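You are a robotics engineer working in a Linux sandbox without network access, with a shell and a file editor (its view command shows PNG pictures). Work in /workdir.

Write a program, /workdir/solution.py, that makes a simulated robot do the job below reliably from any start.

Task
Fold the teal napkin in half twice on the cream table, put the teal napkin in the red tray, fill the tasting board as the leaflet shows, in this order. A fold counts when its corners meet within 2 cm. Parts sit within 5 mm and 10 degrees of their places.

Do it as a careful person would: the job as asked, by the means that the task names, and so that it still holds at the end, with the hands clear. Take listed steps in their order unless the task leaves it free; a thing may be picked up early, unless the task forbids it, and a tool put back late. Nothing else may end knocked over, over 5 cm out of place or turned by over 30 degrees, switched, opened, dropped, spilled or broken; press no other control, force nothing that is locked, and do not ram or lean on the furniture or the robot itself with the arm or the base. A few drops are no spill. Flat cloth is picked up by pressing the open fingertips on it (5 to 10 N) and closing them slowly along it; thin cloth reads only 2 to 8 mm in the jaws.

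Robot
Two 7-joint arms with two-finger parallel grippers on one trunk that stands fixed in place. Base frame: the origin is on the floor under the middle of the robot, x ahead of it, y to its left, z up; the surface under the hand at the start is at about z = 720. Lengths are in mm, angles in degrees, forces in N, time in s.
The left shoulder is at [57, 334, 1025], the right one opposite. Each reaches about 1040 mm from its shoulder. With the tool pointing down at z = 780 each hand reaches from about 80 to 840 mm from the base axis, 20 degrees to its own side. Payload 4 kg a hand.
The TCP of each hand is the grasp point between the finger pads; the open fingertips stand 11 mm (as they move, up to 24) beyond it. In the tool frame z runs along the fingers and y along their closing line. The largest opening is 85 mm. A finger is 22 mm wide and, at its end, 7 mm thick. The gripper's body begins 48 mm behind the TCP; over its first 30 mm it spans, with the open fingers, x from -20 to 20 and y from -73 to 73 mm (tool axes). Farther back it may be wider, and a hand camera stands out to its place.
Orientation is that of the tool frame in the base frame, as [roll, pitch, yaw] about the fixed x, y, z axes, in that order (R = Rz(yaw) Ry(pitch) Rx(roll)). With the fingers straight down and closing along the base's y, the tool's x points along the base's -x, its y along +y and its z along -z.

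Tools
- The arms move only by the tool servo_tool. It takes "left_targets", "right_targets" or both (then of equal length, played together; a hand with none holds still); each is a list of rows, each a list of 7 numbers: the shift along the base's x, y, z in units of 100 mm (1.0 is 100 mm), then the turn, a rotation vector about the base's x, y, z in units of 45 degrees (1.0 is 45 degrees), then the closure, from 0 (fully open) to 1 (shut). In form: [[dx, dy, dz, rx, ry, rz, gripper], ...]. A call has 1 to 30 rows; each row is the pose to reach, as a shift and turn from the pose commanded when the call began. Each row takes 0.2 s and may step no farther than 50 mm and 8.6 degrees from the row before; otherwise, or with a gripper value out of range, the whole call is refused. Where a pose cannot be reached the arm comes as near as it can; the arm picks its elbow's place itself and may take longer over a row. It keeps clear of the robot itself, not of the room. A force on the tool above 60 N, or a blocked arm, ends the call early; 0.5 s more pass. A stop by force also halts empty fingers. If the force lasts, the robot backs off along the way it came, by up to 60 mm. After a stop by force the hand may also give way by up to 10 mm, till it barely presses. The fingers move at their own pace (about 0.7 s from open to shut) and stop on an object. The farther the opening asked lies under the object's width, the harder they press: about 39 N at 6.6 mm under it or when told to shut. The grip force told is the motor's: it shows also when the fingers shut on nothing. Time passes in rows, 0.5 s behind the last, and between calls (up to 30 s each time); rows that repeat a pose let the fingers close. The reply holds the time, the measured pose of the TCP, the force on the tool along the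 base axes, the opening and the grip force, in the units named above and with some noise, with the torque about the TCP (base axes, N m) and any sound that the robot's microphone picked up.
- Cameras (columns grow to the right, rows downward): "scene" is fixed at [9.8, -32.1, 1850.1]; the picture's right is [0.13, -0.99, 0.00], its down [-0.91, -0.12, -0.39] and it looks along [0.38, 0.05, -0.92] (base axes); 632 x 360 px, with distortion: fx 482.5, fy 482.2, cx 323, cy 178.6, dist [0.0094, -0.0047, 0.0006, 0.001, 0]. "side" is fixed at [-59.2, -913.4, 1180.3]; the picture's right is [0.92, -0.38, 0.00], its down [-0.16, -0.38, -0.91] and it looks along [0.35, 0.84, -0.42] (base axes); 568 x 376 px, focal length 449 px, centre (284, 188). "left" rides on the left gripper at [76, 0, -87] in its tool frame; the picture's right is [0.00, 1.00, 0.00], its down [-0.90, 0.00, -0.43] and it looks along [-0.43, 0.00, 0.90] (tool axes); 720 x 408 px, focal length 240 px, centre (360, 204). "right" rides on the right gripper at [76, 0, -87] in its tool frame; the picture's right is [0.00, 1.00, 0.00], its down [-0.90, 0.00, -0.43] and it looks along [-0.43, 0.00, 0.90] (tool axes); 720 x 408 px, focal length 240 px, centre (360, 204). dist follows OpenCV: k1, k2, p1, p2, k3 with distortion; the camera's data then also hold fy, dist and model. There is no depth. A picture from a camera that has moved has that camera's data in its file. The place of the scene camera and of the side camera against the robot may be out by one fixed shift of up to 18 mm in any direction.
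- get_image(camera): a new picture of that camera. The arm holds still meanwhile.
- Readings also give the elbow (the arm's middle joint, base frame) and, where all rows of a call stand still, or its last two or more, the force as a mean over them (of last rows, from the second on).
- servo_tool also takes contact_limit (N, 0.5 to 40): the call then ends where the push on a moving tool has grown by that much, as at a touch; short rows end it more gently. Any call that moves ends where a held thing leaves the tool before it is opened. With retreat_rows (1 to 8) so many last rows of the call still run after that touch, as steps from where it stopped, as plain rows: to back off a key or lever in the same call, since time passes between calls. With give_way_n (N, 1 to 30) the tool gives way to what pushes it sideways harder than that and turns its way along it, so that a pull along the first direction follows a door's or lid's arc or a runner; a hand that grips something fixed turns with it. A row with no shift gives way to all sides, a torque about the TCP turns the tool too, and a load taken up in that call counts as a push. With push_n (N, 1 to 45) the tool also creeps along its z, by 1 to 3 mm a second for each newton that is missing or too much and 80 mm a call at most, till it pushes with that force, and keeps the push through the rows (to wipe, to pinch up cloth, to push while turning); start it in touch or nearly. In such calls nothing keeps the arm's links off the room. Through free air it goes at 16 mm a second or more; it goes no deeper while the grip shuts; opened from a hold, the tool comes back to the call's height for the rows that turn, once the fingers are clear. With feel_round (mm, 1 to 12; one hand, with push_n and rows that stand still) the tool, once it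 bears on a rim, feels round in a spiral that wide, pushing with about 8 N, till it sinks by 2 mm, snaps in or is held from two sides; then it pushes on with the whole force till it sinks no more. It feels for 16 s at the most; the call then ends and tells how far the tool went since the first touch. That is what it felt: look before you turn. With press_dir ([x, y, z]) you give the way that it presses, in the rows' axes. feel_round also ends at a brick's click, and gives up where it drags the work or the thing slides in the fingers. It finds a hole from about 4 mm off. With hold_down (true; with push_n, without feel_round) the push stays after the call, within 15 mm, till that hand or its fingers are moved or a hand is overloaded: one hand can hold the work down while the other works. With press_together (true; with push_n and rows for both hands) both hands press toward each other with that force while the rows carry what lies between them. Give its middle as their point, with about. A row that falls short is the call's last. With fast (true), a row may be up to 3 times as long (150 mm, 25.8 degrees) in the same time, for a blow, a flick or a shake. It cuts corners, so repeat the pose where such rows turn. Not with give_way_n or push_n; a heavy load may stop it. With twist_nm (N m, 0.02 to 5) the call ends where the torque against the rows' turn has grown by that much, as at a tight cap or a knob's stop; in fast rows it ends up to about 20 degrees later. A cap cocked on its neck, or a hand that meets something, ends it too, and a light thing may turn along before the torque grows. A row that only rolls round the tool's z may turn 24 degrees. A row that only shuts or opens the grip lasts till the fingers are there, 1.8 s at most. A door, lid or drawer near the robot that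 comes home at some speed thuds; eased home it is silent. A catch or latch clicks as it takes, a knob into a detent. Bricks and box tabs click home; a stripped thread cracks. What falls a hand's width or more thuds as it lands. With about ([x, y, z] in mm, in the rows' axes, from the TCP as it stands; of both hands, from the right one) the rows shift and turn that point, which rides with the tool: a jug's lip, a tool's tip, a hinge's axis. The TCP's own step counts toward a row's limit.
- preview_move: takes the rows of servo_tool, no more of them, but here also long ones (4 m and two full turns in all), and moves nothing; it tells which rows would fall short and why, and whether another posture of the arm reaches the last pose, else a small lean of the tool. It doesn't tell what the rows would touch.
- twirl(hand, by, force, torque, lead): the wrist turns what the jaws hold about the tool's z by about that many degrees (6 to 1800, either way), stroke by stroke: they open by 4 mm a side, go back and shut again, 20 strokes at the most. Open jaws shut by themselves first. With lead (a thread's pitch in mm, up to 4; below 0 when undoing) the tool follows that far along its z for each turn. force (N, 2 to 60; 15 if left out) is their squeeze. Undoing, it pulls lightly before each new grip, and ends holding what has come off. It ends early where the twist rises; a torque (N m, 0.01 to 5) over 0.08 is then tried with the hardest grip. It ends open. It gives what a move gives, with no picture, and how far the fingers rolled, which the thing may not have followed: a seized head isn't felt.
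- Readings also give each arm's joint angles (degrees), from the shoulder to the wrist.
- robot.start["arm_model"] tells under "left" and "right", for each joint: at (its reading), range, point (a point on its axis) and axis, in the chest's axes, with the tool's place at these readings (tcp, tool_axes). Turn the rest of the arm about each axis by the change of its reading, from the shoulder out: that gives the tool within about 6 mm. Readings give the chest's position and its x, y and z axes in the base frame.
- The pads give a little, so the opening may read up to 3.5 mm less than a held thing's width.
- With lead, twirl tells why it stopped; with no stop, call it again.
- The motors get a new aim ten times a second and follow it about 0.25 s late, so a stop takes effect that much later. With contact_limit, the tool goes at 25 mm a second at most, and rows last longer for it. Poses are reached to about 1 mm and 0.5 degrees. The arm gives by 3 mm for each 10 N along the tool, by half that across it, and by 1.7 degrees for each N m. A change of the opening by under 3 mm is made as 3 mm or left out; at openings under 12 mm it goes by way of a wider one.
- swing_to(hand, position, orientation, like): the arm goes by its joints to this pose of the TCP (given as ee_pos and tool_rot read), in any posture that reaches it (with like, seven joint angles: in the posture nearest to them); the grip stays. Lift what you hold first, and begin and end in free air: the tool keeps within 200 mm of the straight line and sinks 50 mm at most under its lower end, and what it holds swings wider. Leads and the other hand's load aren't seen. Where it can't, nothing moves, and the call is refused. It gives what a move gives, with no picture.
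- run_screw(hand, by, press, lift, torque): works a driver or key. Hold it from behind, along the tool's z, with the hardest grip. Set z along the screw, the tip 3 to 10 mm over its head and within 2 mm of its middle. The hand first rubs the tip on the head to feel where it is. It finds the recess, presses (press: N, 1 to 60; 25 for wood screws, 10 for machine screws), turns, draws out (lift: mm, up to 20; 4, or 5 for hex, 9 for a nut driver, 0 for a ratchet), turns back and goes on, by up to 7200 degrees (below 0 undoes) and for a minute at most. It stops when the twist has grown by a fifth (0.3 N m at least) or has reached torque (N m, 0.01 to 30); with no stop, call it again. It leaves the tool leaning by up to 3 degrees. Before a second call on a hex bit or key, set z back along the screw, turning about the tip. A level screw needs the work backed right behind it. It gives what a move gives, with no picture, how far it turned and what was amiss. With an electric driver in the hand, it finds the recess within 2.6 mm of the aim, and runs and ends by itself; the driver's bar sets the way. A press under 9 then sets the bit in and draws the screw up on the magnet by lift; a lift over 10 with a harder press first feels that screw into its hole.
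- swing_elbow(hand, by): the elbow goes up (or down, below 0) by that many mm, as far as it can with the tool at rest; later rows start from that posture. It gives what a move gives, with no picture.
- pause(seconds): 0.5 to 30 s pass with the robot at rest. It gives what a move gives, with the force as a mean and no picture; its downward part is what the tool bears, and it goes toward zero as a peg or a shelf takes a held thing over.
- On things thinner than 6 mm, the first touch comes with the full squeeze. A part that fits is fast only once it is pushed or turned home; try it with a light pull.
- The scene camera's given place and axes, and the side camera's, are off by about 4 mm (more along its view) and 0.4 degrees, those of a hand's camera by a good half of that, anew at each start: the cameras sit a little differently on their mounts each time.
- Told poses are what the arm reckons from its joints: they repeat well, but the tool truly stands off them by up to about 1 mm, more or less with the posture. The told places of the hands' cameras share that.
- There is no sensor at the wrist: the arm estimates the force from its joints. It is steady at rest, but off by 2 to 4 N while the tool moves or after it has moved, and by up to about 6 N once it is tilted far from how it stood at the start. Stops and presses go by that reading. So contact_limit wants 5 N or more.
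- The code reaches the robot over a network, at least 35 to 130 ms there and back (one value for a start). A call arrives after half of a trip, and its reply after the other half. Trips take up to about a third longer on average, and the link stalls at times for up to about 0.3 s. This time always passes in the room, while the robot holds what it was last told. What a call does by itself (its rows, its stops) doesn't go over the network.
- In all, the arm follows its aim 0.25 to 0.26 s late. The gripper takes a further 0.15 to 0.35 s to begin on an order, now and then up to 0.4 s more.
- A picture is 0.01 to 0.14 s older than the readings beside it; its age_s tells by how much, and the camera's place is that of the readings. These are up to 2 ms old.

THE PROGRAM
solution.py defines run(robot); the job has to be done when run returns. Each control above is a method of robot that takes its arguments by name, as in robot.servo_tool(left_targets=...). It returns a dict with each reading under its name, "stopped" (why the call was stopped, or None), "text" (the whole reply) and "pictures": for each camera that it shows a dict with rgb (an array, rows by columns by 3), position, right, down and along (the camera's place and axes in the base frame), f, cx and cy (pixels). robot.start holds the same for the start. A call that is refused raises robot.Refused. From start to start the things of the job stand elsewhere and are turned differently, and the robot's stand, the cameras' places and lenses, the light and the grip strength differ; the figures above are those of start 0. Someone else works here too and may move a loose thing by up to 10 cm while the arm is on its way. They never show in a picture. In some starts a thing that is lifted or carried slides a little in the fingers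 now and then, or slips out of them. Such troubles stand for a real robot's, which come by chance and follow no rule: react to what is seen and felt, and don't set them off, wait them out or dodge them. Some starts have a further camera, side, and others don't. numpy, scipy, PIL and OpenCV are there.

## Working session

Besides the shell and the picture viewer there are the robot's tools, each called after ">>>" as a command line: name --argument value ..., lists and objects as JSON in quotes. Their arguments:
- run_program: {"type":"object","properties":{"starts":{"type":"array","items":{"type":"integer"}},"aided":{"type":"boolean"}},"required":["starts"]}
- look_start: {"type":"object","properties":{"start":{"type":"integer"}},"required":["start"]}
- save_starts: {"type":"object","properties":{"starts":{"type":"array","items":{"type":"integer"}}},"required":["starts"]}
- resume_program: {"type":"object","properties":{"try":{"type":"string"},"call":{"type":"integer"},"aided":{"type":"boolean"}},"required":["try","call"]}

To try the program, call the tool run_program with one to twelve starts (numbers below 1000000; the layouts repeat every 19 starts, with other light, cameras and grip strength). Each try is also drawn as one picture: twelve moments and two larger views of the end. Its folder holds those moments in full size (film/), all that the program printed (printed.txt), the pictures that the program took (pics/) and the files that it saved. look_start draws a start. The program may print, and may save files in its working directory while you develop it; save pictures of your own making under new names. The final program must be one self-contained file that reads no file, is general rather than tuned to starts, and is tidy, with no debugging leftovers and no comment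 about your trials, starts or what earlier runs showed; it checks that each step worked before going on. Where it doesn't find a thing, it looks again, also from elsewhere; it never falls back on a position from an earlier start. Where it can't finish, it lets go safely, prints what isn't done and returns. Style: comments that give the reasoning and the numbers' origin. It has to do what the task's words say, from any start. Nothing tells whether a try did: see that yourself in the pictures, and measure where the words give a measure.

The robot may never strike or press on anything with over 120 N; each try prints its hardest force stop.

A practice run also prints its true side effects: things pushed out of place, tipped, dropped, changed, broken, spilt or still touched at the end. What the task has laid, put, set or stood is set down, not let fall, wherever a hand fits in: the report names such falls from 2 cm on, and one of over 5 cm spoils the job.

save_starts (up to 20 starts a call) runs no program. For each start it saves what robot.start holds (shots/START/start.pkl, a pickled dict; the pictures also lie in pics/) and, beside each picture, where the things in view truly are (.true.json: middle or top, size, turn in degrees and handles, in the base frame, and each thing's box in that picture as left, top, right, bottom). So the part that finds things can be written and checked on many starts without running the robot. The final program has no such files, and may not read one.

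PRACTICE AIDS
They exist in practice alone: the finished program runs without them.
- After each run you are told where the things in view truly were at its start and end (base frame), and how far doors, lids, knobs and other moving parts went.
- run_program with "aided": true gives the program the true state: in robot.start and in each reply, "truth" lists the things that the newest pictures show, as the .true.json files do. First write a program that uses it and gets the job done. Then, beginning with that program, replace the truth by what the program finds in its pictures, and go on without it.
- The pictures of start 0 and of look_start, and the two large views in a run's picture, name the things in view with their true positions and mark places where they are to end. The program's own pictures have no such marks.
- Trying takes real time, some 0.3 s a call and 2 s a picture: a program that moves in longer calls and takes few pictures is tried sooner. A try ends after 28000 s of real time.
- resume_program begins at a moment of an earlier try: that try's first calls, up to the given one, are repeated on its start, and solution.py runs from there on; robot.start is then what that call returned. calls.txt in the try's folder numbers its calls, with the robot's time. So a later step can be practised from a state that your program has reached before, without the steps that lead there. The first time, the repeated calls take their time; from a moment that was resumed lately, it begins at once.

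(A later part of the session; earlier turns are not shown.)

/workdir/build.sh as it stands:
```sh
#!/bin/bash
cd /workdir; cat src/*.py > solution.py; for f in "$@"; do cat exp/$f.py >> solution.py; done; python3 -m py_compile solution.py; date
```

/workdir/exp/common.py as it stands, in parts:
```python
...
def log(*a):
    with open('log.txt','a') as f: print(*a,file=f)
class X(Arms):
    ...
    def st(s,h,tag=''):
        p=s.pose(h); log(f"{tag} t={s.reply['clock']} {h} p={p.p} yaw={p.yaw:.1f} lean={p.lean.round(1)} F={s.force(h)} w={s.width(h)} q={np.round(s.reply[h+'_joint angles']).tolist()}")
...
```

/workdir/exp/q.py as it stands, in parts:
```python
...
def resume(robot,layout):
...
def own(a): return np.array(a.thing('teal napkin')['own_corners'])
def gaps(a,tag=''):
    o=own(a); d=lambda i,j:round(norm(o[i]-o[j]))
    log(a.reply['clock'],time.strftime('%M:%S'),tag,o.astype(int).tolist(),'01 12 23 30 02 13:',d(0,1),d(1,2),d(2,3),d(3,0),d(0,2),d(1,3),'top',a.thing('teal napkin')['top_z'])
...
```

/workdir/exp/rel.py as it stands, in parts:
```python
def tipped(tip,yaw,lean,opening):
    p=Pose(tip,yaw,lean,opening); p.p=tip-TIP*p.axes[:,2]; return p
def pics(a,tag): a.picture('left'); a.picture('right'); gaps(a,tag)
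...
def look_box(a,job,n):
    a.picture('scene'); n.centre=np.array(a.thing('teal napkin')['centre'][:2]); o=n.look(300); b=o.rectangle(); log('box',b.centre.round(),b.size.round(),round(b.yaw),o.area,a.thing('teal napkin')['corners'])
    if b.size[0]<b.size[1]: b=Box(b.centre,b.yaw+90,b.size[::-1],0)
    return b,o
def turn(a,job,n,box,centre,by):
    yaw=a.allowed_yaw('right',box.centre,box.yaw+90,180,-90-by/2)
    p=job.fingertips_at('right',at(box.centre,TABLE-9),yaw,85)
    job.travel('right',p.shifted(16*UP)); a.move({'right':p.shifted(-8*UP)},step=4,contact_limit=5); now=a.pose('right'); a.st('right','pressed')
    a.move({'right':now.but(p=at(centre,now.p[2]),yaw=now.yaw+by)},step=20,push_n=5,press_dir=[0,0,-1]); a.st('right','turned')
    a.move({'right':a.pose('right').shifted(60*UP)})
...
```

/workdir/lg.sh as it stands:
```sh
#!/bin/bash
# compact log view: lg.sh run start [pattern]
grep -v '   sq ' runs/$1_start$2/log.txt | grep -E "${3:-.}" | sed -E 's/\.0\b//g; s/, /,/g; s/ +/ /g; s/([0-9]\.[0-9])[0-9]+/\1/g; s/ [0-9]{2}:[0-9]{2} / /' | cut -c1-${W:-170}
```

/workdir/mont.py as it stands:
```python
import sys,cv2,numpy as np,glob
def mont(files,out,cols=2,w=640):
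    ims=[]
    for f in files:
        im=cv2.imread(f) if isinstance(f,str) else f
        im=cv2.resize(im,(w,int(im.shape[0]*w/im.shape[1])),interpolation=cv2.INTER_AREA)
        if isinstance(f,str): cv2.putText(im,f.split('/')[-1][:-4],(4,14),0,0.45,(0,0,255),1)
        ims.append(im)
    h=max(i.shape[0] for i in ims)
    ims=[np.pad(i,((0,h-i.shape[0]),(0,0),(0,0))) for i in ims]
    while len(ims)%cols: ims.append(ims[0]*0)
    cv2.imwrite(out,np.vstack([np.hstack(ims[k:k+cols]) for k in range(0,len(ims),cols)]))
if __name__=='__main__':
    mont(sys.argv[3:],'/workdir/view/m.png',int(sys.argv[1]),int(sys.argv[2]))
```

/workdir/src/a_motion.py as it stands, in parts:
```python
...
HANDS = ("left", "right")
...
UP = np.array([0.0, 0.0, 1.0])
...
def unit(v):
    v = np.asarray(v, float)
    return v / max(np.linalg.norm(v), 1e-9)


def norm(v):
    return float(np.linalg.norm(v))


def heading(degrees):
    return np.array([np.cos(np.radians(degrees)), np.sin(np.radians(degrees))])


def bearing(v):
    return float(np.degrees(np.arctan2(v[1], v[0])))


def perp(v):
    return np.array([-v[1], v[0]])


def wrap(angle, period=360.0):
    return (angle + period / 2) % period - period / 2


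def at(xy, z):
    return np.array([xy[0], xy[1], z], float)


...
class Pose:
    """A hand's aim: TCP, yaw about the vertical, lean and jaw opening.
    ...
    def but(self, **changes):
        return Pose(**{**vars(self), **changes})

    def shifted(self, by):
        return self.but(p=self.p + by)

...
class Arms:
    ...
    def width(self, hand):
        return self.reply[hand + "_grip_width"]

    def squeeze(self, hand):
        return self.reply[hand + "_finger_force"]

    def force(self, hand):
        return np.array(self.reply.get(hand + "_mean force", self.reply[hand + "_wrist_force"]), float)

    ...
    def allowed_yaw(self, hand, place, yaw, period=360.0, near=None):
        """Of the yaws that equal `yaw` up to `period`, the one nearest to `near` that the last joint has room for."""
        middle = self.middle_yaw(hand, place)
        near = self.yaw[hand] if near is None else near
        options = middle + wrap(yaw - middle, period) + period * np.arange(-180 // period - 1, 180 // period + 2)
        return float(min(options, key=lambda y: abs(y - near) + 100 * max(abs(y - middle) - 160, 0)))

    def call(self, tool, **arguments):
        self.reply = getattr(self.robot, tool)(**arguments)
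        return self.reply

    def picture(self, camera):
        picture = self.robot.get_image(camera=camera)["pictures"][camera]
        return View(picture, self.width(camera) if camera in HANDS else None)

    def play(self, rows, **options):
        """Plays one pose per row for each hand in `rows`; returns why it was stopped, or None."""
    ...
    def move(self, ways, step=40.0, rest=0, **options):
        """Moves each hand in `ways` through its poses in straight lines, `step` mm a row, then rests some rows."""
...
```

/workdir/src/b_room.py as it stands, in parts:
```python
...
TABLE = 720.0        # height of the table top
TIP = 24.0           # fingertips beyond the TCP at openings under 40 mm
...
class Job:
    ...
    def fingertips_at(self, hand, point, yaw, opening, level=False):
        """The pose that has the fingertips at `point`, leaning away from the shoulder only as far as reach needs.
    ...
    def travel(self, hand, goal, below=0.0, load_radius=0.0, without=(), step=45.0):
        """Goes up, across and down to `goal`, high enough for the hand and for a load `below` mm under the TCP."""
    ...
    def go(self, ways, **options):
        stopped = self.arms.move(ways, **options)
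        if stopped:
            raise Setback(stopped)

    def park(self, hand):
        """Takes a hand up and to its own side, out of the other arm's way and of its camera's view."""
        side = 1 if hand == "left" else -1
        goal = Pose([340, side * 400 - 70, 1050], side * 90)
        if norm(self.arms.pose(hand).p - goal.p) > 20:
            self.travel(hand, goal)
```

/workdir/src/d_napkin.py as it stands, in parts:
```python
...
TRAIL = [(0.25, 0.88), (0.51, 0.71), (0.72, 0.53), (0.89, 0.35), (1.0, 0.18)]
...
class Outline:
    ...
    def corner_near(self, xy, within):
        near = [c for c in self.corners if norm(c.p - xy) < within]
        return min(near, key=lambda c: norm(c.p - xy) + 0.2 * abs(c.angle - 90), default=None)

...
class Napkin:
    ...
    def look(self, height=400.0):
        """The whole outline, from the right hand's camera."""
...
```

View /workdir/view/m.png

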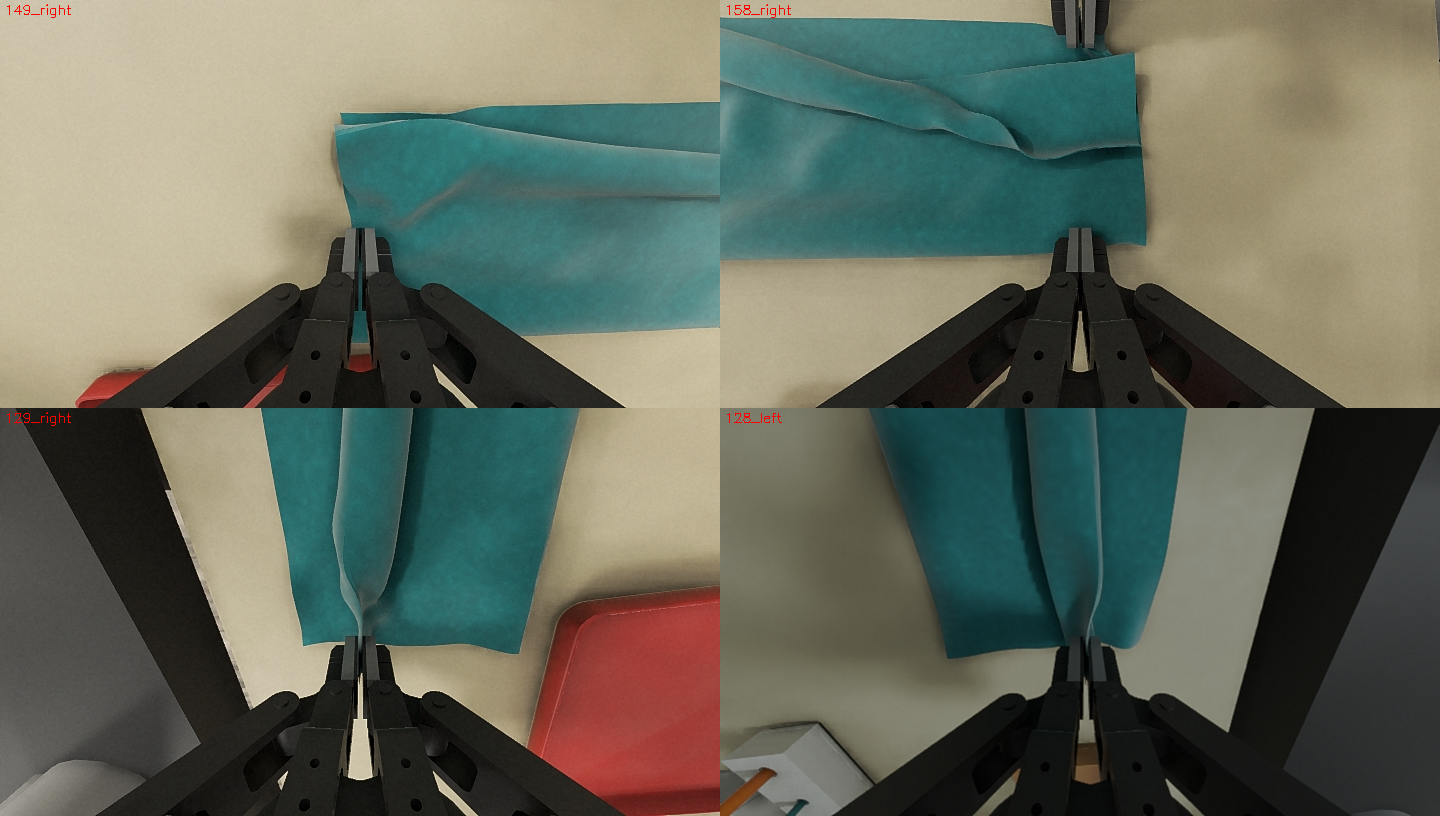

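```bash
cd /workdir && cat >> exp/rel.py <<'EOF'
def pinch2(n,hand,xy,ridge,opening=36,force=7,z=0):
    a=n.arms; yaw=a.allowed_yaw(hand,xy,ridge,180,90 if hand=='left' else -90)
    pose=n.job.fingertips_at(hand,at(xy,TABLE+z),yaw,opening,level=True)
    n.job.travel(hand,pose.shifted(14*UP)); t0=a.reply['clock']
    a.move({hand: pose.shifted(-6 * UP)}, step=4, contact_limit=5)
    now=a.pose(hand); t1=a.reply['clock']
    a.play({hand: [now.but(opening=opening*o) for o in (1,.8,.6,.4,.2,0,0)]}, push_n=force, press_dir=[0,0,-1])
    t2=a.reply['clock']; ws=[(a.width(hand),a.squeeze(hand))]
    for i in range(4):
        if a.squeeze(hand)>15: break
        a.call('pause',seconds=0.7); ws.append((a.width(hand),a.squeeze(hand)))
    log('  pinch',hand,now.p,a.pose(hand).p[2],'yaw',round(yaw),ws,'dt',np.round([t1-t0,t2-t1,a.reply['clock']-t2],1))
def drape(n,sides,end,way,length,floor=0,low=22,wipe=45,opening=40,look=None):
    a=n.arms; job=n.job; across=perp(way)
    yaws={h:a.allowed_yaw(h,end,bearing(across),180) for h in sides}
    def P(h,x,z): return job.fingertips_at(h,at(end+sides[h]*across+x*way,TABLE+floor+z),yaws[h],0.0)
    now={h:a.pose(h) for h in sides}
    job.go({h:[p.shifted(25*UP)] for h,p in now.items()},step=8)
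    job.go({h:[p.shifted((length+25+floor)*UP)] for h,p in now.items()},step=25,rest=2); gaps(a,'hang'); log('  w',[(a.width(h),a.squeeze(h)) for h in sides])
    if look: a.picture(look)
    job.go({h:[P(h,-length-15,length+25)] for h in sides},step=25,rest=4)
    if look: a.picture(look)
    path=[(-length-10,length+3)]+[(-length-15+length*x,length*z) for x,z in TRAIL[:-1]]+[(-15,low+6),(0,low)]
    job.go({h:[P(h,x,z) for x,z in path] for h in sides},step=15); pics(a,'down')
    now={h:a.pose(h).but(opening=opening) for h in sides}
    a.move(now,rest=2); pics(a,'open')
    a.move({h:[p.shifted(at(wipe*way,0)),p.shifted(at((wipe+10)*way,60))] for h,p in now.items()},step=12); pics(a,'off')
EOF
cat > q/01.py <<'EOF'
a,job,n=resume(robot,12)
box,o=look_box(a,job,n); out=heading(box.yaw)*np.sign(heading(box.yaw)[1])
pinch2(n,'right',box.centre,box.yaw+90)
job.go({'left':Pose([330,260,900],90,(0,-60))})
drape(n,{'right':0},np.array([400,-110]),np.array([0,-1.]),140,look='left')
job.park('left')
box,o=look_box(a,job,n); gaps(a,'end')
EOF
./build.sh common rel q; tail -2 runs/016_start12/calls.txt; grep -n "19[0-9]\.[0-9] s" runs/011_start12/calls.txt
```

```text
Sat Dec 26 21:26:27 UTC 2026
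104 247.9 s get_image
105 248.0 s get_image
75:75 192.4 s servo_tool
76:76 196.0 s servo_tool
77:77 196.0 s get_image
```

>>> resume_program --try "016_start12" --call 105 --aided true

```text
start 12: the program ran to its end; ended at 289 s after 26 calls; force stops 0; side effects: none; picture: runs/020_start12/film.png
truly, at the start (base frame, mm): teal napkin middle [441.0, 6.0, 739.0], its own corners [[462.0, 109.0, 721.0], [499.0, 0.0, 721.0], [499.0, -73.0, 721.0], [361.0, -4.0, 721.0]], 22% lying open; cream table top [505.0, 0.0, 720.0], turned -90.0 degrees; red tray top [534.0, -298.0, 724.0], turned -87.0 degrees; vanilla taster middle [425.0, 345.0, 750.0], turned -78.0 degrees; wafer roll middle [534.0, 416.0, 762.0], turned -85.0 degrees; gelato spoon middle [544.0, 296.0, 771.0], turned -85.0 degrees; strawberry taster middle [442.0, 241.0, 750.0], turned 10.0 degrees; wafer roll middle [538.0, 376.0, 762.0], turned -85.0 degrees; gelato spoon middle [547.0, 256.0, 771.0], turned -85.0 degrees; chocolate taster middle [433.0, 520.0, 750.0], turned -49.0 degrees; wafer roll middle [541.0, 336.0, 762.0], turned -85.0 degrees; gelato spoon middle [550.0, 216.0, 771.0], turned -85.0 degrees; table number middle [553.0, 176.0, 771.0], turned -85.0 degrees; tasting leaflet middle [694.0, 423.0, 853.0], turned -90.0 degrees; garnish rack middle [544.0, 296.0, 734.0], turned -85.0 degrees; tasting board middle [330.0, 325.0, 730.0], turned -90.0 degrees
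truly, at the end (base frame, mm): teal napkin middle [418.0, -48.0, 730.0], its own corners [[391.0, 6.0, 721.0], [378.0, -4.0, 720.0], [370.0, 41.0, 721.0], [409.0, 21.0, 721.0]], 27% lying open; cream table top [505.0, 0.0, 720.0], turned -90.0 degrees; red tray top [534.0, -298.0, 724.0], turned -87.0 degrees; vanilla taster middle [425.0, 345.0, 750.0], turned -78.0 degrees; gelato spoon middle [544.0, 296.0, 771.0], turned -85.0 degrees; strawberry taster middle [442.0, 241.0, 750.0], turned 10.0 degrees; gelato spoon middle [547.0, 256.0, 771.0], turned -85.0 degrees; chocolate taster middle [433.0, 520.0, 750.0], turned -49.0 degrees; gelato spoon middle [550.0, 216.0, 771.0], turned -85.0 degrees; table number middle [553.0, 176.0, 771.0], turned -85.0 degrees; tasting board middle [330.0, 325.0, 730.0], turned -90.0 degrees; garnish rack middle [544.0, 296.0, 734.0], turned -85.0 degrees; red tray middle [534.0, -298.0, 730.0], turned -87.0 degrees; tasting leaflet middle [694.0, 423.0, 853.0], turned -90.0 degrees
```

```bash
cd /workdir; W=200 ./lg.sh 020 12; python3 mont.py 3 520 $(ls runs/020_start12/pics/*.png | grep -v scene | tail -9)
```

```text
VARIANT /workdir/q/01.py
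box [324. -61.] [326. 144.] 87 44697.2 [[385,-216,721],[403,100,728],[259,101,725],[249,-206,726]]
 pinch right [323.3 -60.1 744.6] 745.8 yaw -3 [(1.9,26.3)] dt [1.8 3.2 0. ]
269.9 hang [[320,-81,721],[295,-91,733],[304,-30,732],[324,-75,725]] 01 12 23 30 02 13: 29 62 50 8 55 34 top 910
 w [(1.9,26.1)]
276.8 down [[392,4,721],[378,-4,720],[368,40,721],[409,21,721]] 01 12 23 30 02 13: 16 45 45 24 43 40 top 774
278.7 open [[391,6,721],[378,-4,720],[371,41,721],[409,21,721]] 01 12 23 30 02 13: 16 46 43 23 40 40 top 767
281.4 off [[391,6,721],[378,-4,720],[370,41,721],[409,21,721]] 01 12 23 30 02 13: 16 46 44 23 41 40 top 761
box [419. -52.] [175. 172.] 75 26266.0 [[465,-135,749],[504,15,722],[356,44,722],[317,-107,724]]
289.1 end [[391,6,721],[378,-4,720],[370,41,721],[409,21,721]] 01 12 23 30 02 13: 16 46 44 23 41 40 top 761
```

View /workdir/view/m.png

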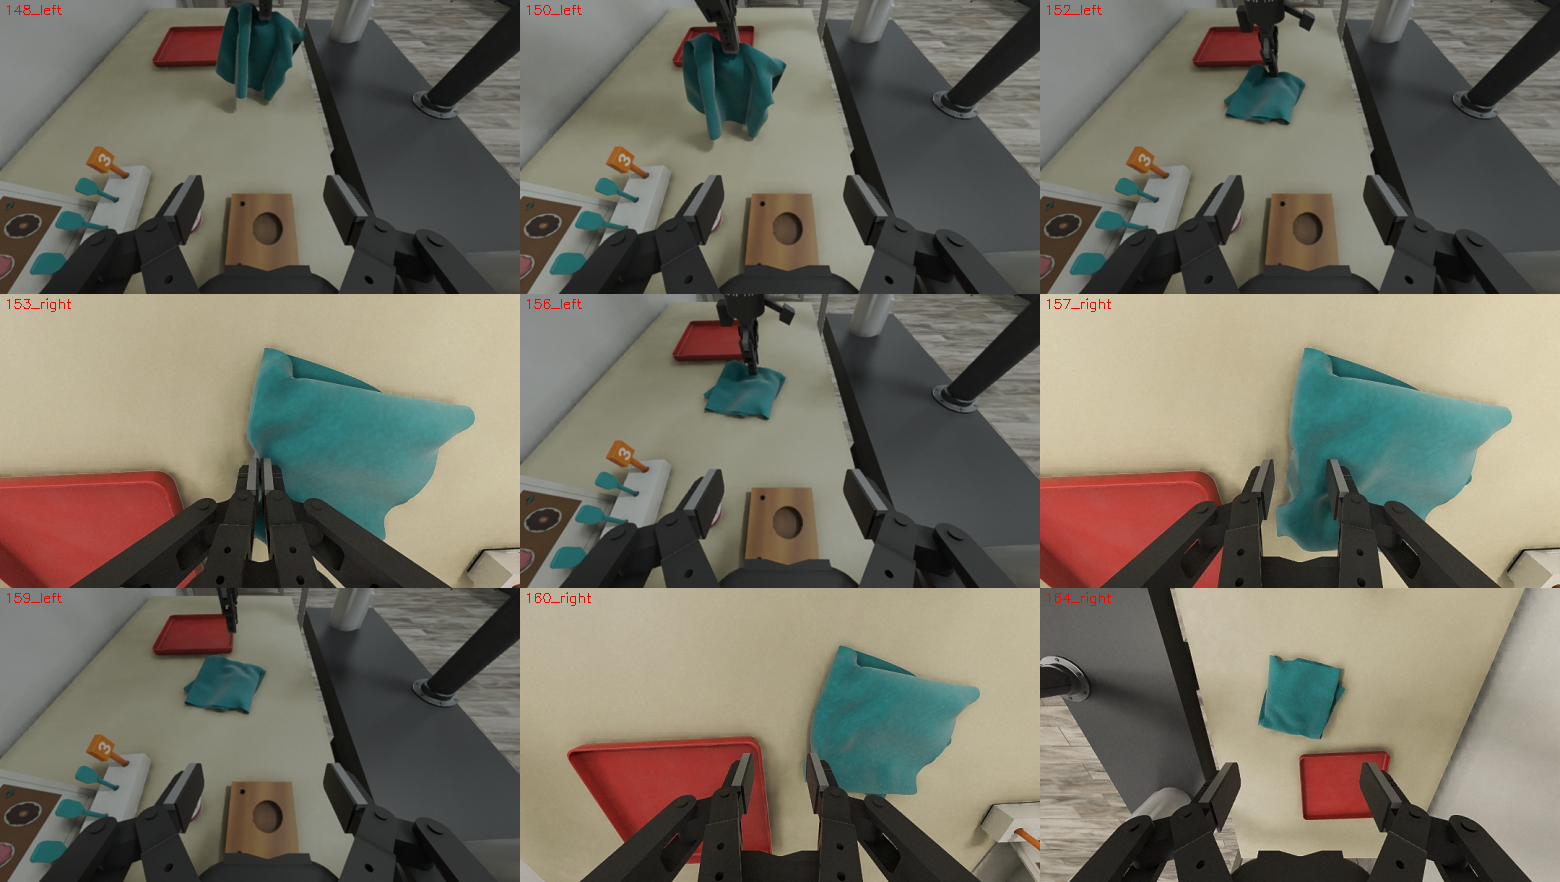

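```bash
cd /workdir && cat >> exp/rel.py <<'EOF'
def pinch3(n,hand,pose,force=7):
    a=n.arms; opening=pose.opening
    n.job.travel(hand,pose.shifted(40*UP)); n.job.go({hand:pose.shifted(14*UP)}); t0=a.reply['clock']
    a.move({hand: pose.shifted(-6 * UP)}, step=4, contact_limit=5)
    now=a.pose(hand); t1=a.reply['clock']
    a.play({hand: [now.but(opening=opening*o) for o in (1,.8,.6,.4,.2,0,0)]}, push_n=force, press_dir=[0,0,-1])
    t2=a.reply['clock']; ws=[(a.width(hand),a.squeeze(hand))]
    for i in range(4):
        if a.squeeze(hand)>15: break
        a.call('pause',seconds=0.7); ws.append((a.width(hand),a.squeeze(hand)))
    log('  pinch',hand,now.p,a.pose(hand).p[2],ws,'dt',np.round([t1-t0,t2-t1,a.reply['clock']-t2],1)); a.st(hand)
def drape2(n,hands,shift,way,length,low=22,wipe=45,opening=40,stretch=2):
    a=n.arms; job=n.job; now={h:a.pose(h) for h in hands}
    for h in hands: now[h].p[2]=TABLE+TIP
    if len(hands)==2:
        u=unit(now['left'].p-now['right'].p); now['left'].p+=stretch*u; now['right'].p-=stretch*u
    P=lambda h,x,z,s=1: now[h].shifted(at(s*shift+x*way,z))
    job.go({h:[P(h,0,25,0)] for h in hands},step=8)
    job.go({h:[P(h,0,length+20,0)] for h in hands},step=25,rest=2); a.picture('scene'); gaps(a,'hang'); log('  w',[(a.width(h),a.squeeze(h),a.force(h).round()) for h in hands])
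    job.go({h:[P(h,-length-15,length+20)] for h in hands},step=25,rest=4)
    path=[(-length-10,length+3)]+[(-length-15+length*x,length*z) for x,z in TRAIL[:-1]]+[(-15,low+6),(0,low)]
    job.go({h:[P(h,x,z) for x,z in path] for h in hands},step=15); pics(a,'down')
    now={h:a.pose(h).but(opening=opening) for h in hands}
    a.move(now,rest=2); pics(a,'open')
    a.move({h:[p.shifted(at(wipe*way,0)),p.shifted(at((wipe+10)*way,60))] for h,p in now.items()},step=12); pics(a,'off')
def second2(a,job,n,box,lean=11,inset=15):
    way=heading(box.yaw)*np.sign(heading(box.yaw)[0]); across=perp(way); half=box.size[1]/2-inset
    for h,s in(('right',-1),('left',1)):
        yaw=bearing(across)+(180 if s>0 else -360)
        p=tipped(at(box.centre+s*half*across,TABLE+2),yaw,-s*lean*across,36)
        job.go({h:Pose(p.p+at(s*120*across,170),yaw,p.lean,36)}); pinch3(n,h,p)
    pics(a,'pinched')
    drape2(n,HANDS,70*way,way,140)
    job.go({h:a.pose(h).shifted(at(s*120*across,80)) for h,s in(('right',-1),('left',1))})
EOF
cat > q/01.py <<'EOF'
a,job,n=resume(robot,12)
box,o=look_box(a,job,n); turn(a,job,n,box,np.array([420,-30]),90 if wrap(box.yaw,180)<0 else -90); box,o=look_box(a,job,n); gaps(a,'turned')
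second2(a,job,n,box)
box,o=look_box(a,job,n); gaps(a,'end')
EOF
./build.sh common rel q
```

```text
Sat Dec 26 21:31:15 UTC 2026
```

>>> resume_program --try "016_start12" --call 105 --aided true

```text
start 12: the program ran to its end; ended at 325 s after 45 calls; force stops 0; side effects: none; picture: runs/021_start12/film.png
truly, at the start (base frame, mm): teal napkin middle [441.0, 6.0, 739.0], its own corners [[462.0, 109.0, 721.0], [499.0, 0.0, 721.0], [499.0, -73.0, 721.0], [361.0, -4.0, 721.0]], 22% lying open; cream table top [505.0, 0.0, 720.0], turned -90.0 degrees; red tray top [534.0, -298.0, 724.0], turned -87.0 degrees; vanilla taster middle [425.0, 345.0, 750.0], turned -78.0 degrees; wafer roll middle [534.0, 416.0, 762.0], turned -85.0 degrees; gelato spoon middle [544.0, 296.0, 771.0], turned -85.0 degrees; strawberry taster middle [442.0, 241.0, 750.0], turned 10.0 degrees; wafer roll middle [538.0, 376.0, 762.0], turned -85.0 degrees; gelato spoon middle [547.0, 256.0, 771.0], turned -85.0 degrees; chocolate taster middle [433.0, 520.0, 750.0], turned -49.0 degrees; wafer roll middle [541.0, 336.0, 762.0], turned -85.0 degrees; gelato spoon middle [550.0, 216.0, 771.0], turned -85.0 degrees; table number middle [553.0, 176.0, 771.0], turned -85.0 degrees; tasting leaflet middle [694.0, 423.0, 853.0], turned -90.0 degrees; garnish rack middle [544.0, 296.0, 734.0], turned -85.0 degrees; tasting board middle [330.0, 325.0, 730.0], turned -90.0 degrees
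truly, at the end (base frame, mm): teal napkin middle [440.0, -25.0, 728.0], its own corners [[359.0, 41.0, 721.0], [370.0, 59.0, 721.0], [435.0, 29.0, 732.0], [366.0, 29.0, 721.0]], 25% lying open; cream table top [505.0, 0.0, 720.0], turned -90.0 degrees; red tray top [534.0, -298.0, 724.0], turned -87.0 degrees; vanilla taster middle [425.0, 345.0, 750.0], turned -78.0 degrees; strawberry taster middle [442.0, 241.0, 750.0], turned 10.0 degrees; gelato spoon middle [547.0, 256.0, 771.0], turned -85.0 degrees; chocolate taster middle [433.0, 520.0, 750.0], turned -49.0 degrees; gelato spoon middle [550.0, 216.0, 771.0], turned -85.0 degrees; table number middle [553.0, 176.0, 771.0], turned -85.0 degrees; tasting board middle [330.0, 325.0, 730.0], turned -90.0 degrees; garnish rack middle [544.0, 296.0, 734.0], turned -85.0 degrees; red tray middle [534.0, -298.0, 730.0], turned -87.0 degrees; tasting leaflet middle [694.0, 423.0, 853.0], turned -90.0 degrees
```

```bash
cd /workdir; W=200 ./lg.sh 021 12; python3 mont.py 3 520 $(ls runs/021_start12/pics/*right.png | tail -6) $(ls runs/021_start12/film/*.png | tail -5 | head -3)
```

```text
VARIANT /workdir/q/01.py
box [323. -61.] [327. 144.] 87 44706.4 [[385,-216,721],[403,100,728],[259,101,725],[249,-206,726]]
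pressed t=260.6 right p=[323.4 -60.7 732.5] yaw=-2.7 lean=[ 0.1 -0. ] F=[-1.5 0. 0.5] w=85.1 q=[54,42,12,121,-23,20,154]
turned t=263.6 right p=[420. -30.5 732.2] yaw=-92.8 lean=[0. 0.1] F=[-0.5 -1. 5.6] w=85.1 q=[61,51,34,103,-43,40,85]
box [423. -34.] [147. 323.] 90 44828.9 [[268,-99,721],[582,-105,726],[579,39,723],[270,38,726]]
266.8 turned [[270,38,726],[270,36,727],[580,24,723],[581,30,721]] 01 12 23 30 02 13: 2 310 6 311 310 311 top 742
 pinch right [423.4 -96.4 745.6] 746.8 [(2.2,27.7)] dt [1.7 3.3 0. ]
 t=280.7 right p=[423. -96. 746.8] yaw=-270.3 lean=[ 0.1 11.2] F=[-1.0 -0.4 6.9] w=2.2 q=[68,64,70,117,-82,69,-46]
 pinch left [424. 29.4 746.3] 747.3 [(3,29.2)] dt [1.8 3.2 0. ]
 t=295.2 left p=[423.9 29.1 747.3] yaw=269.5 lean=[ 0.3 -11.5] F=[-1.2 1.0 6.8] w=3 q=[32,44,-2,109,-22,22,-103]
295.2 pinched [[285,39,722],[286,36,724],[563,21,722],[566,26,721]] 01 12 23 30 02 13: 4 277 6 281 279 280 top 742
298.6 hang [[418,35,734],[400,39,742],[466,26,746],[422,25,735]] 01 12 23 30 02 13: 20 67 45 11 50 27 top 900
 w [(3,29,array([-0.,-2.,-1.])),(2.2,28.5,array([ 0., 2.,-1.]))]
305 down [[356,39,721],[359,52,721],[433,27,732],[364,27,721]] 01 12 23 30 02 13: 13 79 70 14 79 25 top 762
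306.9 open [[356,39,721],[359,53,721],[433,28,733],[363,28,721]] 01 12 23 30 02 13: 14 79 71 13 79 25 top 752
309.6 off [[359,41,721],[370,59,721],[435,29,732],[366,29,721]] 01 12 23 30 02 13: 21 72 70 14 78 30 top 751
box [436. -30.] [160. 167.] 86 24246.7 [[512,-101,720],[519,35,746],[370,59,721],[353,-99,727]]
325.2 end [[359,41,721],[370,59,721],[435,29,732],[366,29,721]] 01 12 23 30 02 13: 21 72 70 14 78 30 top 751
```

View /workdir/view/m.png

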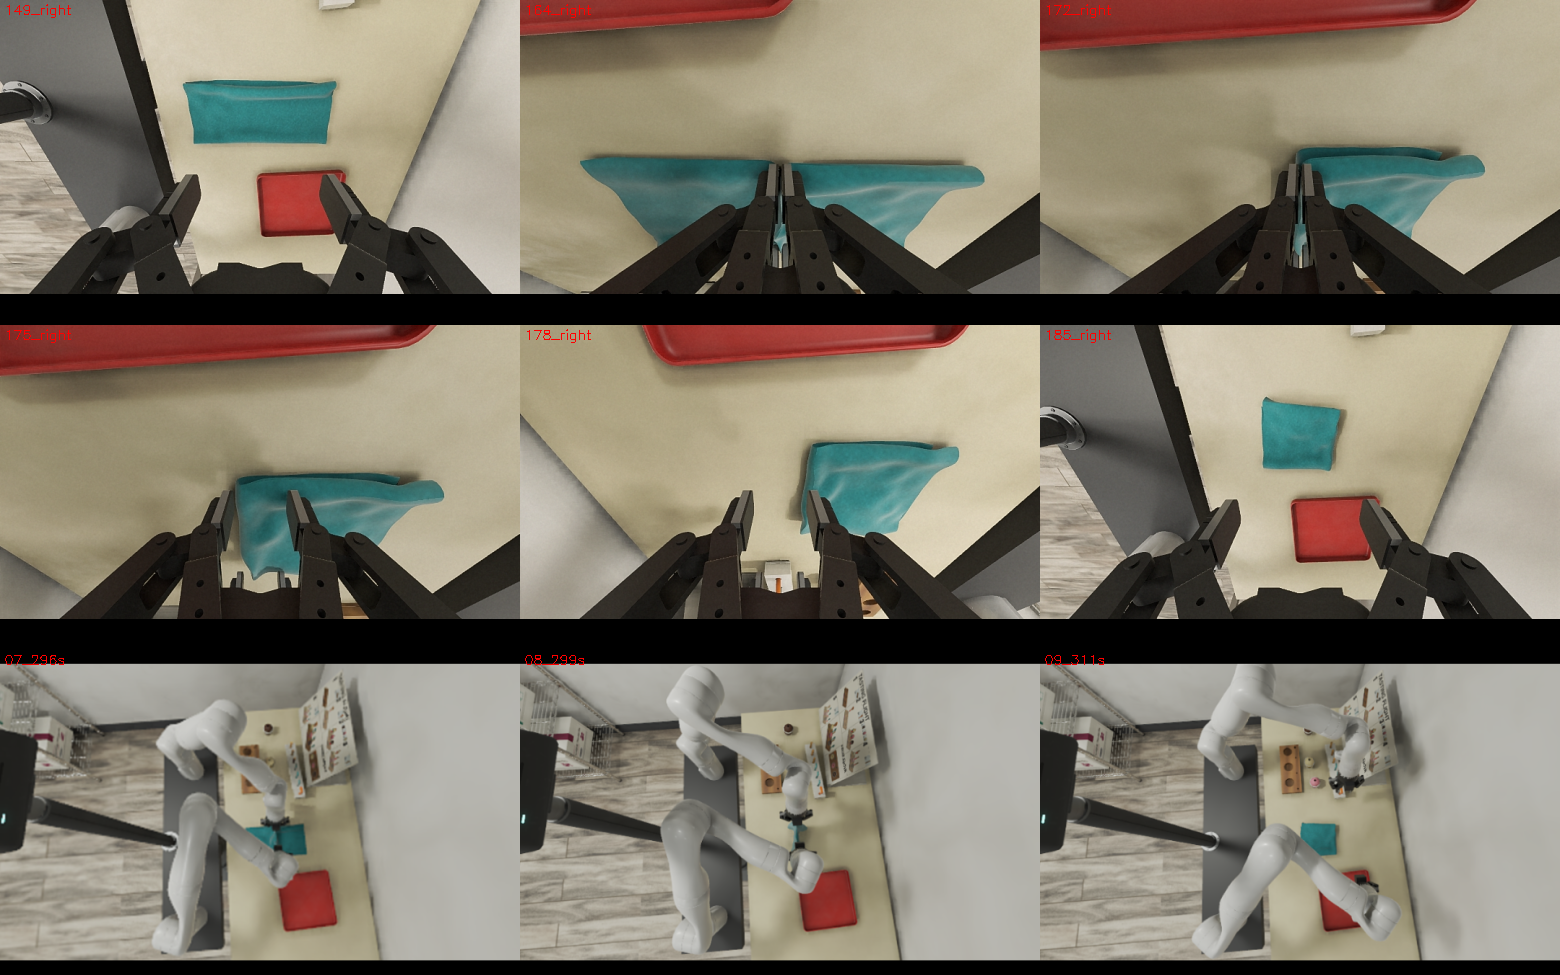

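```bash
cd /workdir && python3 - <<'EOF'
import cv2,glob
from mont import mont
fs=sorted(glob.glob('runs/021_start12/pics/*.png'))
print([f.split('/')[-1] for f in fs[-14:]])
c=lambda n,x0,x1,y0,y1: cv2.imread(f'runs/021_start12/pics/{n}.png')[y0:y1,x0:x1]
mont([c('163_left',60,660,120,400),c('171_left',60,660,120,400),c('177_left',60,660,100,380),c('172_right',60,660,120,400)],'view/m.png',2,800)
EOF
```

```text
['141_right.png', '147_scene.png', '149_right.png', '163_left.png', '164_right.png', '168_scene.png', '171_left.png', '172_right.png', '174_left.png', '175_right.png', '177_left.png', '178_right.png', '180_scene.png', '185_right.png']
```

View /workdir/view/m.png

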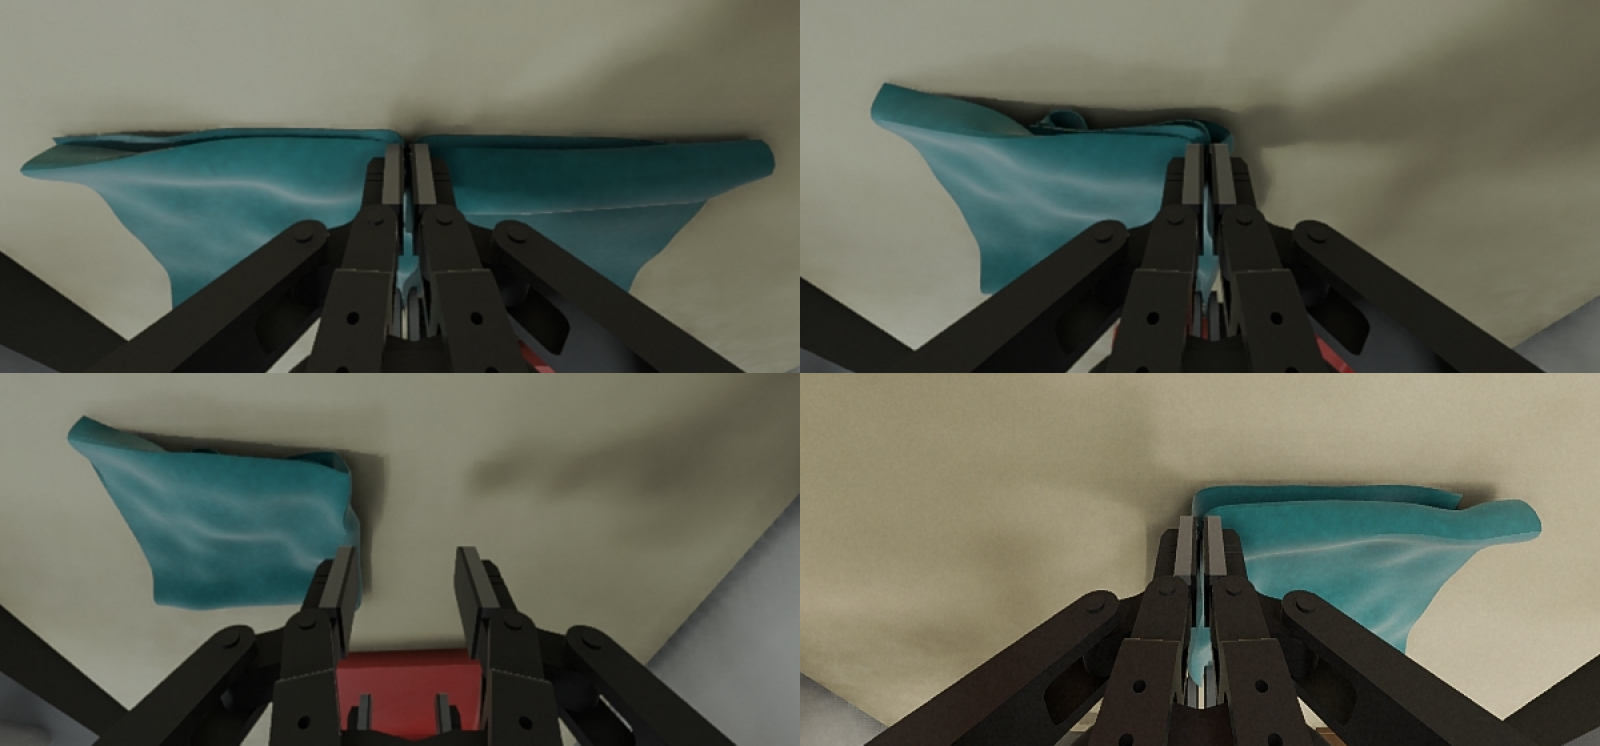

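```bash
cd /workdir && grep -n "23[0-9]\.[0-9] s" runs/011_start12/calls.txt; cat >> exp/rel.py <<'EOF'
def drape2(n,hands,shift,way,length,low=22,wipe=45,opening=40,stretch=2,ramp=100,floor=0,turn=0):
    a=n.arms; job=n.job; now={h:a.pose(h) for h in hands}
    for h in hands: now[h].p[2]=TABLE+TIP
    if len(hands)==2:
        u=unit(now['left'].p-now['right'].p); now['left'].p+=stretch*u; now['right'].p-=stretch*u
    P=lambda h,x,z,s=1: now[h].shifted(at(s*shift+x*way,z+s*floor)).but(yaw=now[h].yaw+s*turn)
    job.go({h:[P(h,0,25,0)] for h in hands},step=8)
    job.go({h:[P(h,0,length+30+floor,0)] for h in hands},step=25,rest=2); a.picture('scene'); gaps(a,'hang'); log('  w',[(a.width(h),a.squeeze(h),a.force(h).round()) for h in hands])
    run=1.15*(length-40-low-6)+15
    job.go({h:[P(h,-run-ramp,length+30)] for h in hands},step=25,rest=4)
    path=[(-run-ramp,length+8),(-run,length-40),(-15,low+6),(0,low)]
    job.go({h:[P(h,x,z) for x,z in path] for h in hands},step=20); pics(a,'down')
    let_off(a,hands,way,wipe,opening)
def let_off(a,hands,way,wipe=45,opening=40):
    now={h:a.pose(h).but(opening=opening) for h in hands}
    a.move(now,rest=2); gaps(a,'open')
    a.move({h:[p.shifted(at(wipe*way,0)),p.shifted(at((wipe+10)*way,60))] for h,p in now.items()},step=12); pics(a,'off')
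def first2(a,job,n,L,R):
    across=unit(L-R); way=-perp(across); side=norm(L-R)
    for h,s,c in(('right',-1,R),('left',1,L)):
        p=tipped(at(c-s*15*across+side/2*way,TABLE+1),bearing(across)+(0 if s>0 else -180),(0,0),36); pinch3(n,h,p)
    pics(a,'pinched')
    drape2(n,HANDS,-110*way,-way,137)
EOF
cat > q/01.py <<'EOF'
a,job,n=resume(robot,12); a.picture('scene'); gaps(a,'trailed'); o=own(a); across=unit(o[3,:2]-o[0,:2]); way=-perp(across)
job.go({h:a.pose(h).but(yaw=bearing(across)+(0 if h=='left' else -180)).shifted(at(15*way,-18)) for h in HANDS})
let_off(a,HANDS,way)
o=n.look(); gaps(a,'flat'); log([(c.p.round().tolist(),round(c.angle),np.round(c.lengths).tolist()) for c in o.corners])
w=own(a); first2(a,job,n,o.corner_near(w[3,:2],30).p,o.corner_near(w[0,:2],30).p)
box,o=look_box(a,job,n); turn(a,job,n,box,np.array([420,-30]),90 if wrap(box.yaw,180)<0 else -90); box,o=look_box(a,job,n); gaps(a,'turned')
second2(a,job,n,box)
box,o=look_box(a,job,n); gaps(a,'end')
EOF
./build.sh common rel q
```

```text
90:90 231.4 s servo_tool
91:91 235.9 s servo_tool
92:92 239.1 s servo_tool
93:93 239.1 s get_image
94:94 239.2 s get_image
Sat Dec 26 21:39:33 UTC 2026
```

>>> resume_program --try "011_start12" --call 91 --aided true

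```text
start 12: the program ran to its end; ended at 373 s after 77 calls; force stops 0; side effects: none; picture: runs/022_start12/film.png
truly, at the start (base frame, mm): teal napkin middle [441.0, 6.0, 739.0], its own corners [[462.0, 109.0, 721.0], [499.0, 0.0, 721.0], [499.0, -73.0, 721.0], [361.0, -4.0, 721.0]], 22% lying open; cream table top [505.0, 0.0, 720.0], turned -90.0 degrees; red tray top [534.0, -298.0, 724.0], turned -87.0 degrees; vanilla taster middle [425.0, 345.0, 750.0], turned -78.0 degrees; wafer roll middle [534.0, 416.0, 762.0], turned -85.0 degrees; gelato spoon middle [544.0, 296.0, 771.0], turned -85.0 degrees; strawberry taster middle [442.0, 241.0, 750.0], turned 10.0 degrees; wafer roll middle [538.0, 376.0, 762.0], turned -85.0 degrees; gelato spoon middle [547.0, 256.0, 771.0], turned -85.0 degrees; chocolate taster middle [433.0, 520.0, 750.0], turned -49.0 degrees; wafer roll middle [541.0, 336.0, 762.0], turned -85.0 degrees; gelato spoon middle [550.0, 216.0, 771.0], turned -85.0 degrees; table number middle [553.0, 176.0, 771.0], turned -85.0 degrees; tasting leaflet middle [694.0, 423.0, 853.0], turned -90.0 degrees; garnish rack middle [544.0, 296.0, 734.0], turned -85.0 degrees; tasting board middle [330.0, 325.0, 730.0], turned -90.0 degrees
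truly, at the end (base frame, mm): teal napkin middle [398.0, -102.0, 737.0], its own corners [[396.0, -202.0, 729.0], [378.0, -188.0, 747.0], [388.0, -185.0, 721.0], [376.0, -173.0, 722.0]], 20% lying open; cream table top [505.0, 0.0, 720.0], turned -90.0 degrees; red tray top [538.0, -300.0, 724.0], turned -88.0 degrees; vanilla taster middle [425.0, 345.0, 750.0], turned -78.0 degrees; wafer roll middle [534.0, 416.0, 762.0], turned -85.0 degrees; gelato spoon middle [544.0, 296.0, 771.0], turned -85.0 degrees; strawberry taster middle [442.0, 241.0, 750.0], turned 10.0 degrees; wafer roll middle [538.0, 376.0, 762.0], turned -85.0 degrees; gelato spoon middle [547.0, 256.0, 771.0], turned -85.0 degrees; chocolate taster middle [433.0, 520.0, 750.0], turned -49.0 degrees; wafer roll middle [541.0, 336.0, 762.0], turned -85.0 degrees; gelato spoon middle [550.0, 216.0, 771.0], turned -85.0 degrees; table number middle [553.0, 176.0, 771.0], turned -85.0 degrees; tasting board middle [330.0, 325.0, 730.0], turned -90.0 degrees; garnish rack middle [544.0, 296.0, 734.0], turned -85.0 degrees; red tray middle [538.0, -300.0, 730.0], turned -88.0 degrees
```

```bash
cd /workdir; W=200 ./lg.sh 022 12 | grep -v "^ t="; python3 mont.py 4 400 $(ls runs/022_start12/pics/*right.png | tail -12)
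```

```text
VARIANT /workdir/q/01.py
235.9 trailed [[250,-206,727],[509,-211,760],[535,86,761],[273,103,721]] 01 12 23 30 02 13: 261 298 266 310 409 395 top 775
240.3 open [[268,-221,727],[522,-215,765],[566,88,735],[279,91,721]] 01 12 23 30 02 13: 257 308 287 312 429 393 top 765
242.9 off [[268,-221,727],[542,-219,736],[566,88,735],[279,91,721]] 01 12 23 30 02 13: 274 308 287 312 429 407 top 745
249.9 flat [[268,-221,727],[542,-219,736],[566,88,735],[279,91,721]] 01 12 23 30 02 13: 274 308 287 312 429 407 top 745
[([279,89],100,[178,289]),([267,-223],90,[188,297]),([510,-224],113,[29,18]),([548,-221],111,[79,36]),([568,87],97,[289,307])]
 pinch right [ 423.5 -212.8 748.6] 749.6 [(10.4,32.8)] dt [1.5 3.5 0. ]
 pinch left [435.1 68. 744.2] 745.8 [(1.9,24.8)] dt [1.7 3. 0. ]
269.6 pinched [[284,-219,727],[518,-220,731],[527,89,735],[320,92,721]] 01 12 23 30 02 13: 234 309 207 313 392 370 top 751
273 hang [[433,-228,750],[447,-219,769],[453,96,770],[449,83,754]] 01 12 23 30 02 13: 25 315 21 311 325 302 top 903
 w [(1.9,25,array([-0., 1.,-2.])),(10.4,31.5,array([-0., 0., 0.]))]
278.8 down [[420,-219,729],[411,-211,759],[437,95,735],[450,78,737]] 01 12 23 30 02 13: 32 308 21 299 315 292 top 759
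280.7 open [[420,-219,729],[414,-212,758],[437,94,735],[450,78,737]] 01 12 23 30 02 13: 30 308 21 299 314 293 top 758
283.3 off [[420,-219,729],[414,-212,758],[437,94,735],[450,78,737]] 01 12 23 30 02 13: 30 308 21 299 314 293 top 758
box [377. -67.] [328. 161.] 86 48503.3 [[420,-219,729],[437,94,735],[314,93,732],[288,-214,730]]
pressed t=296 right p=[376.8 -67.3 732.5] yaw=-4.2 lean=[-0.2 0.1] F=[ 0.2 -0.1 2. ] w=85.1 q=[47,43,11,114,-19,24,154]
turned t=299 right p=[420.8 -29.5 731.9] yaw=-94.1 lean=[-0.3 0.1] F=[-1.3 -1.5 7.6] w=85.8 q=[60,51,32,103,-41,39,82]
box [423. -31.] [160. 325.] 90 48738.9 [[265,-102,721],[584,-81,735],[573,45,733],[267,51,729]]
302.2 turned [[265,-102,721],[270,-86,736],[584,-81,735],[569,-91,737]] 01 12 23 30 02 13: 22 314 18 305 320 299 top 737
 pinch right [ 423.4 -100.7 745.7] 746.8 [(1.9,5.7),(1.9,5.6),(1.9,5.8),(1.9,5.3),(1.9,5.8)] dt [1.8 7.6 5. ]
 pinch left [423.5 38.7 745.1] 745.7 [(0,15.1)] dt [1.8 5.4 0. ]
343.1 pinched [[289,-144,721],[288,-126,734],[575,-76,735],[559,-88,737]] 01 12 23 30 02 13: 22 291 20 276 294 274 top 741
346.7 hang [[450,-195,773],[421,-188,764],[447,-166,752],[446,-165,757]] 01 12 23 30 02 13: 31 36 5 34 36 35 top 895
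 w [(0,15.1,array([-1., 1.,-2.])),(1.9,5.8,array([-1.,-0.,-0.]))]
352.8 down [[396,-202,729],[379,-188,748],[388,-185,721],[376,-174,722]] 01 12 23 30 02 13: 29 29 16 35 20 30 top 799
354.7 open [[396,-202,728],[378,-188,747],[388,-185,721],[376,-173,722]] 01 12 23 30 02 13: 30 28 17 36 20 29 top 796
357.3 off [[396,-202,729],[378,-188,747],[388,-185,721],[376,-173,722]] 01 12 23 30 02 13: 29 28 17 36 20 29 top 797
box [ 395. -106.] [163. 150.] 44 18796.6 [[396,-202,729],[500,-99,741],[376,-21,736],[291,-110,730]]
373 end [[396,-202,729],[378,-188,747],[388,-185,721],[376,-173,722]] 01 12 23 30 02 13: 29 28 17 36 20 29 top 797
```

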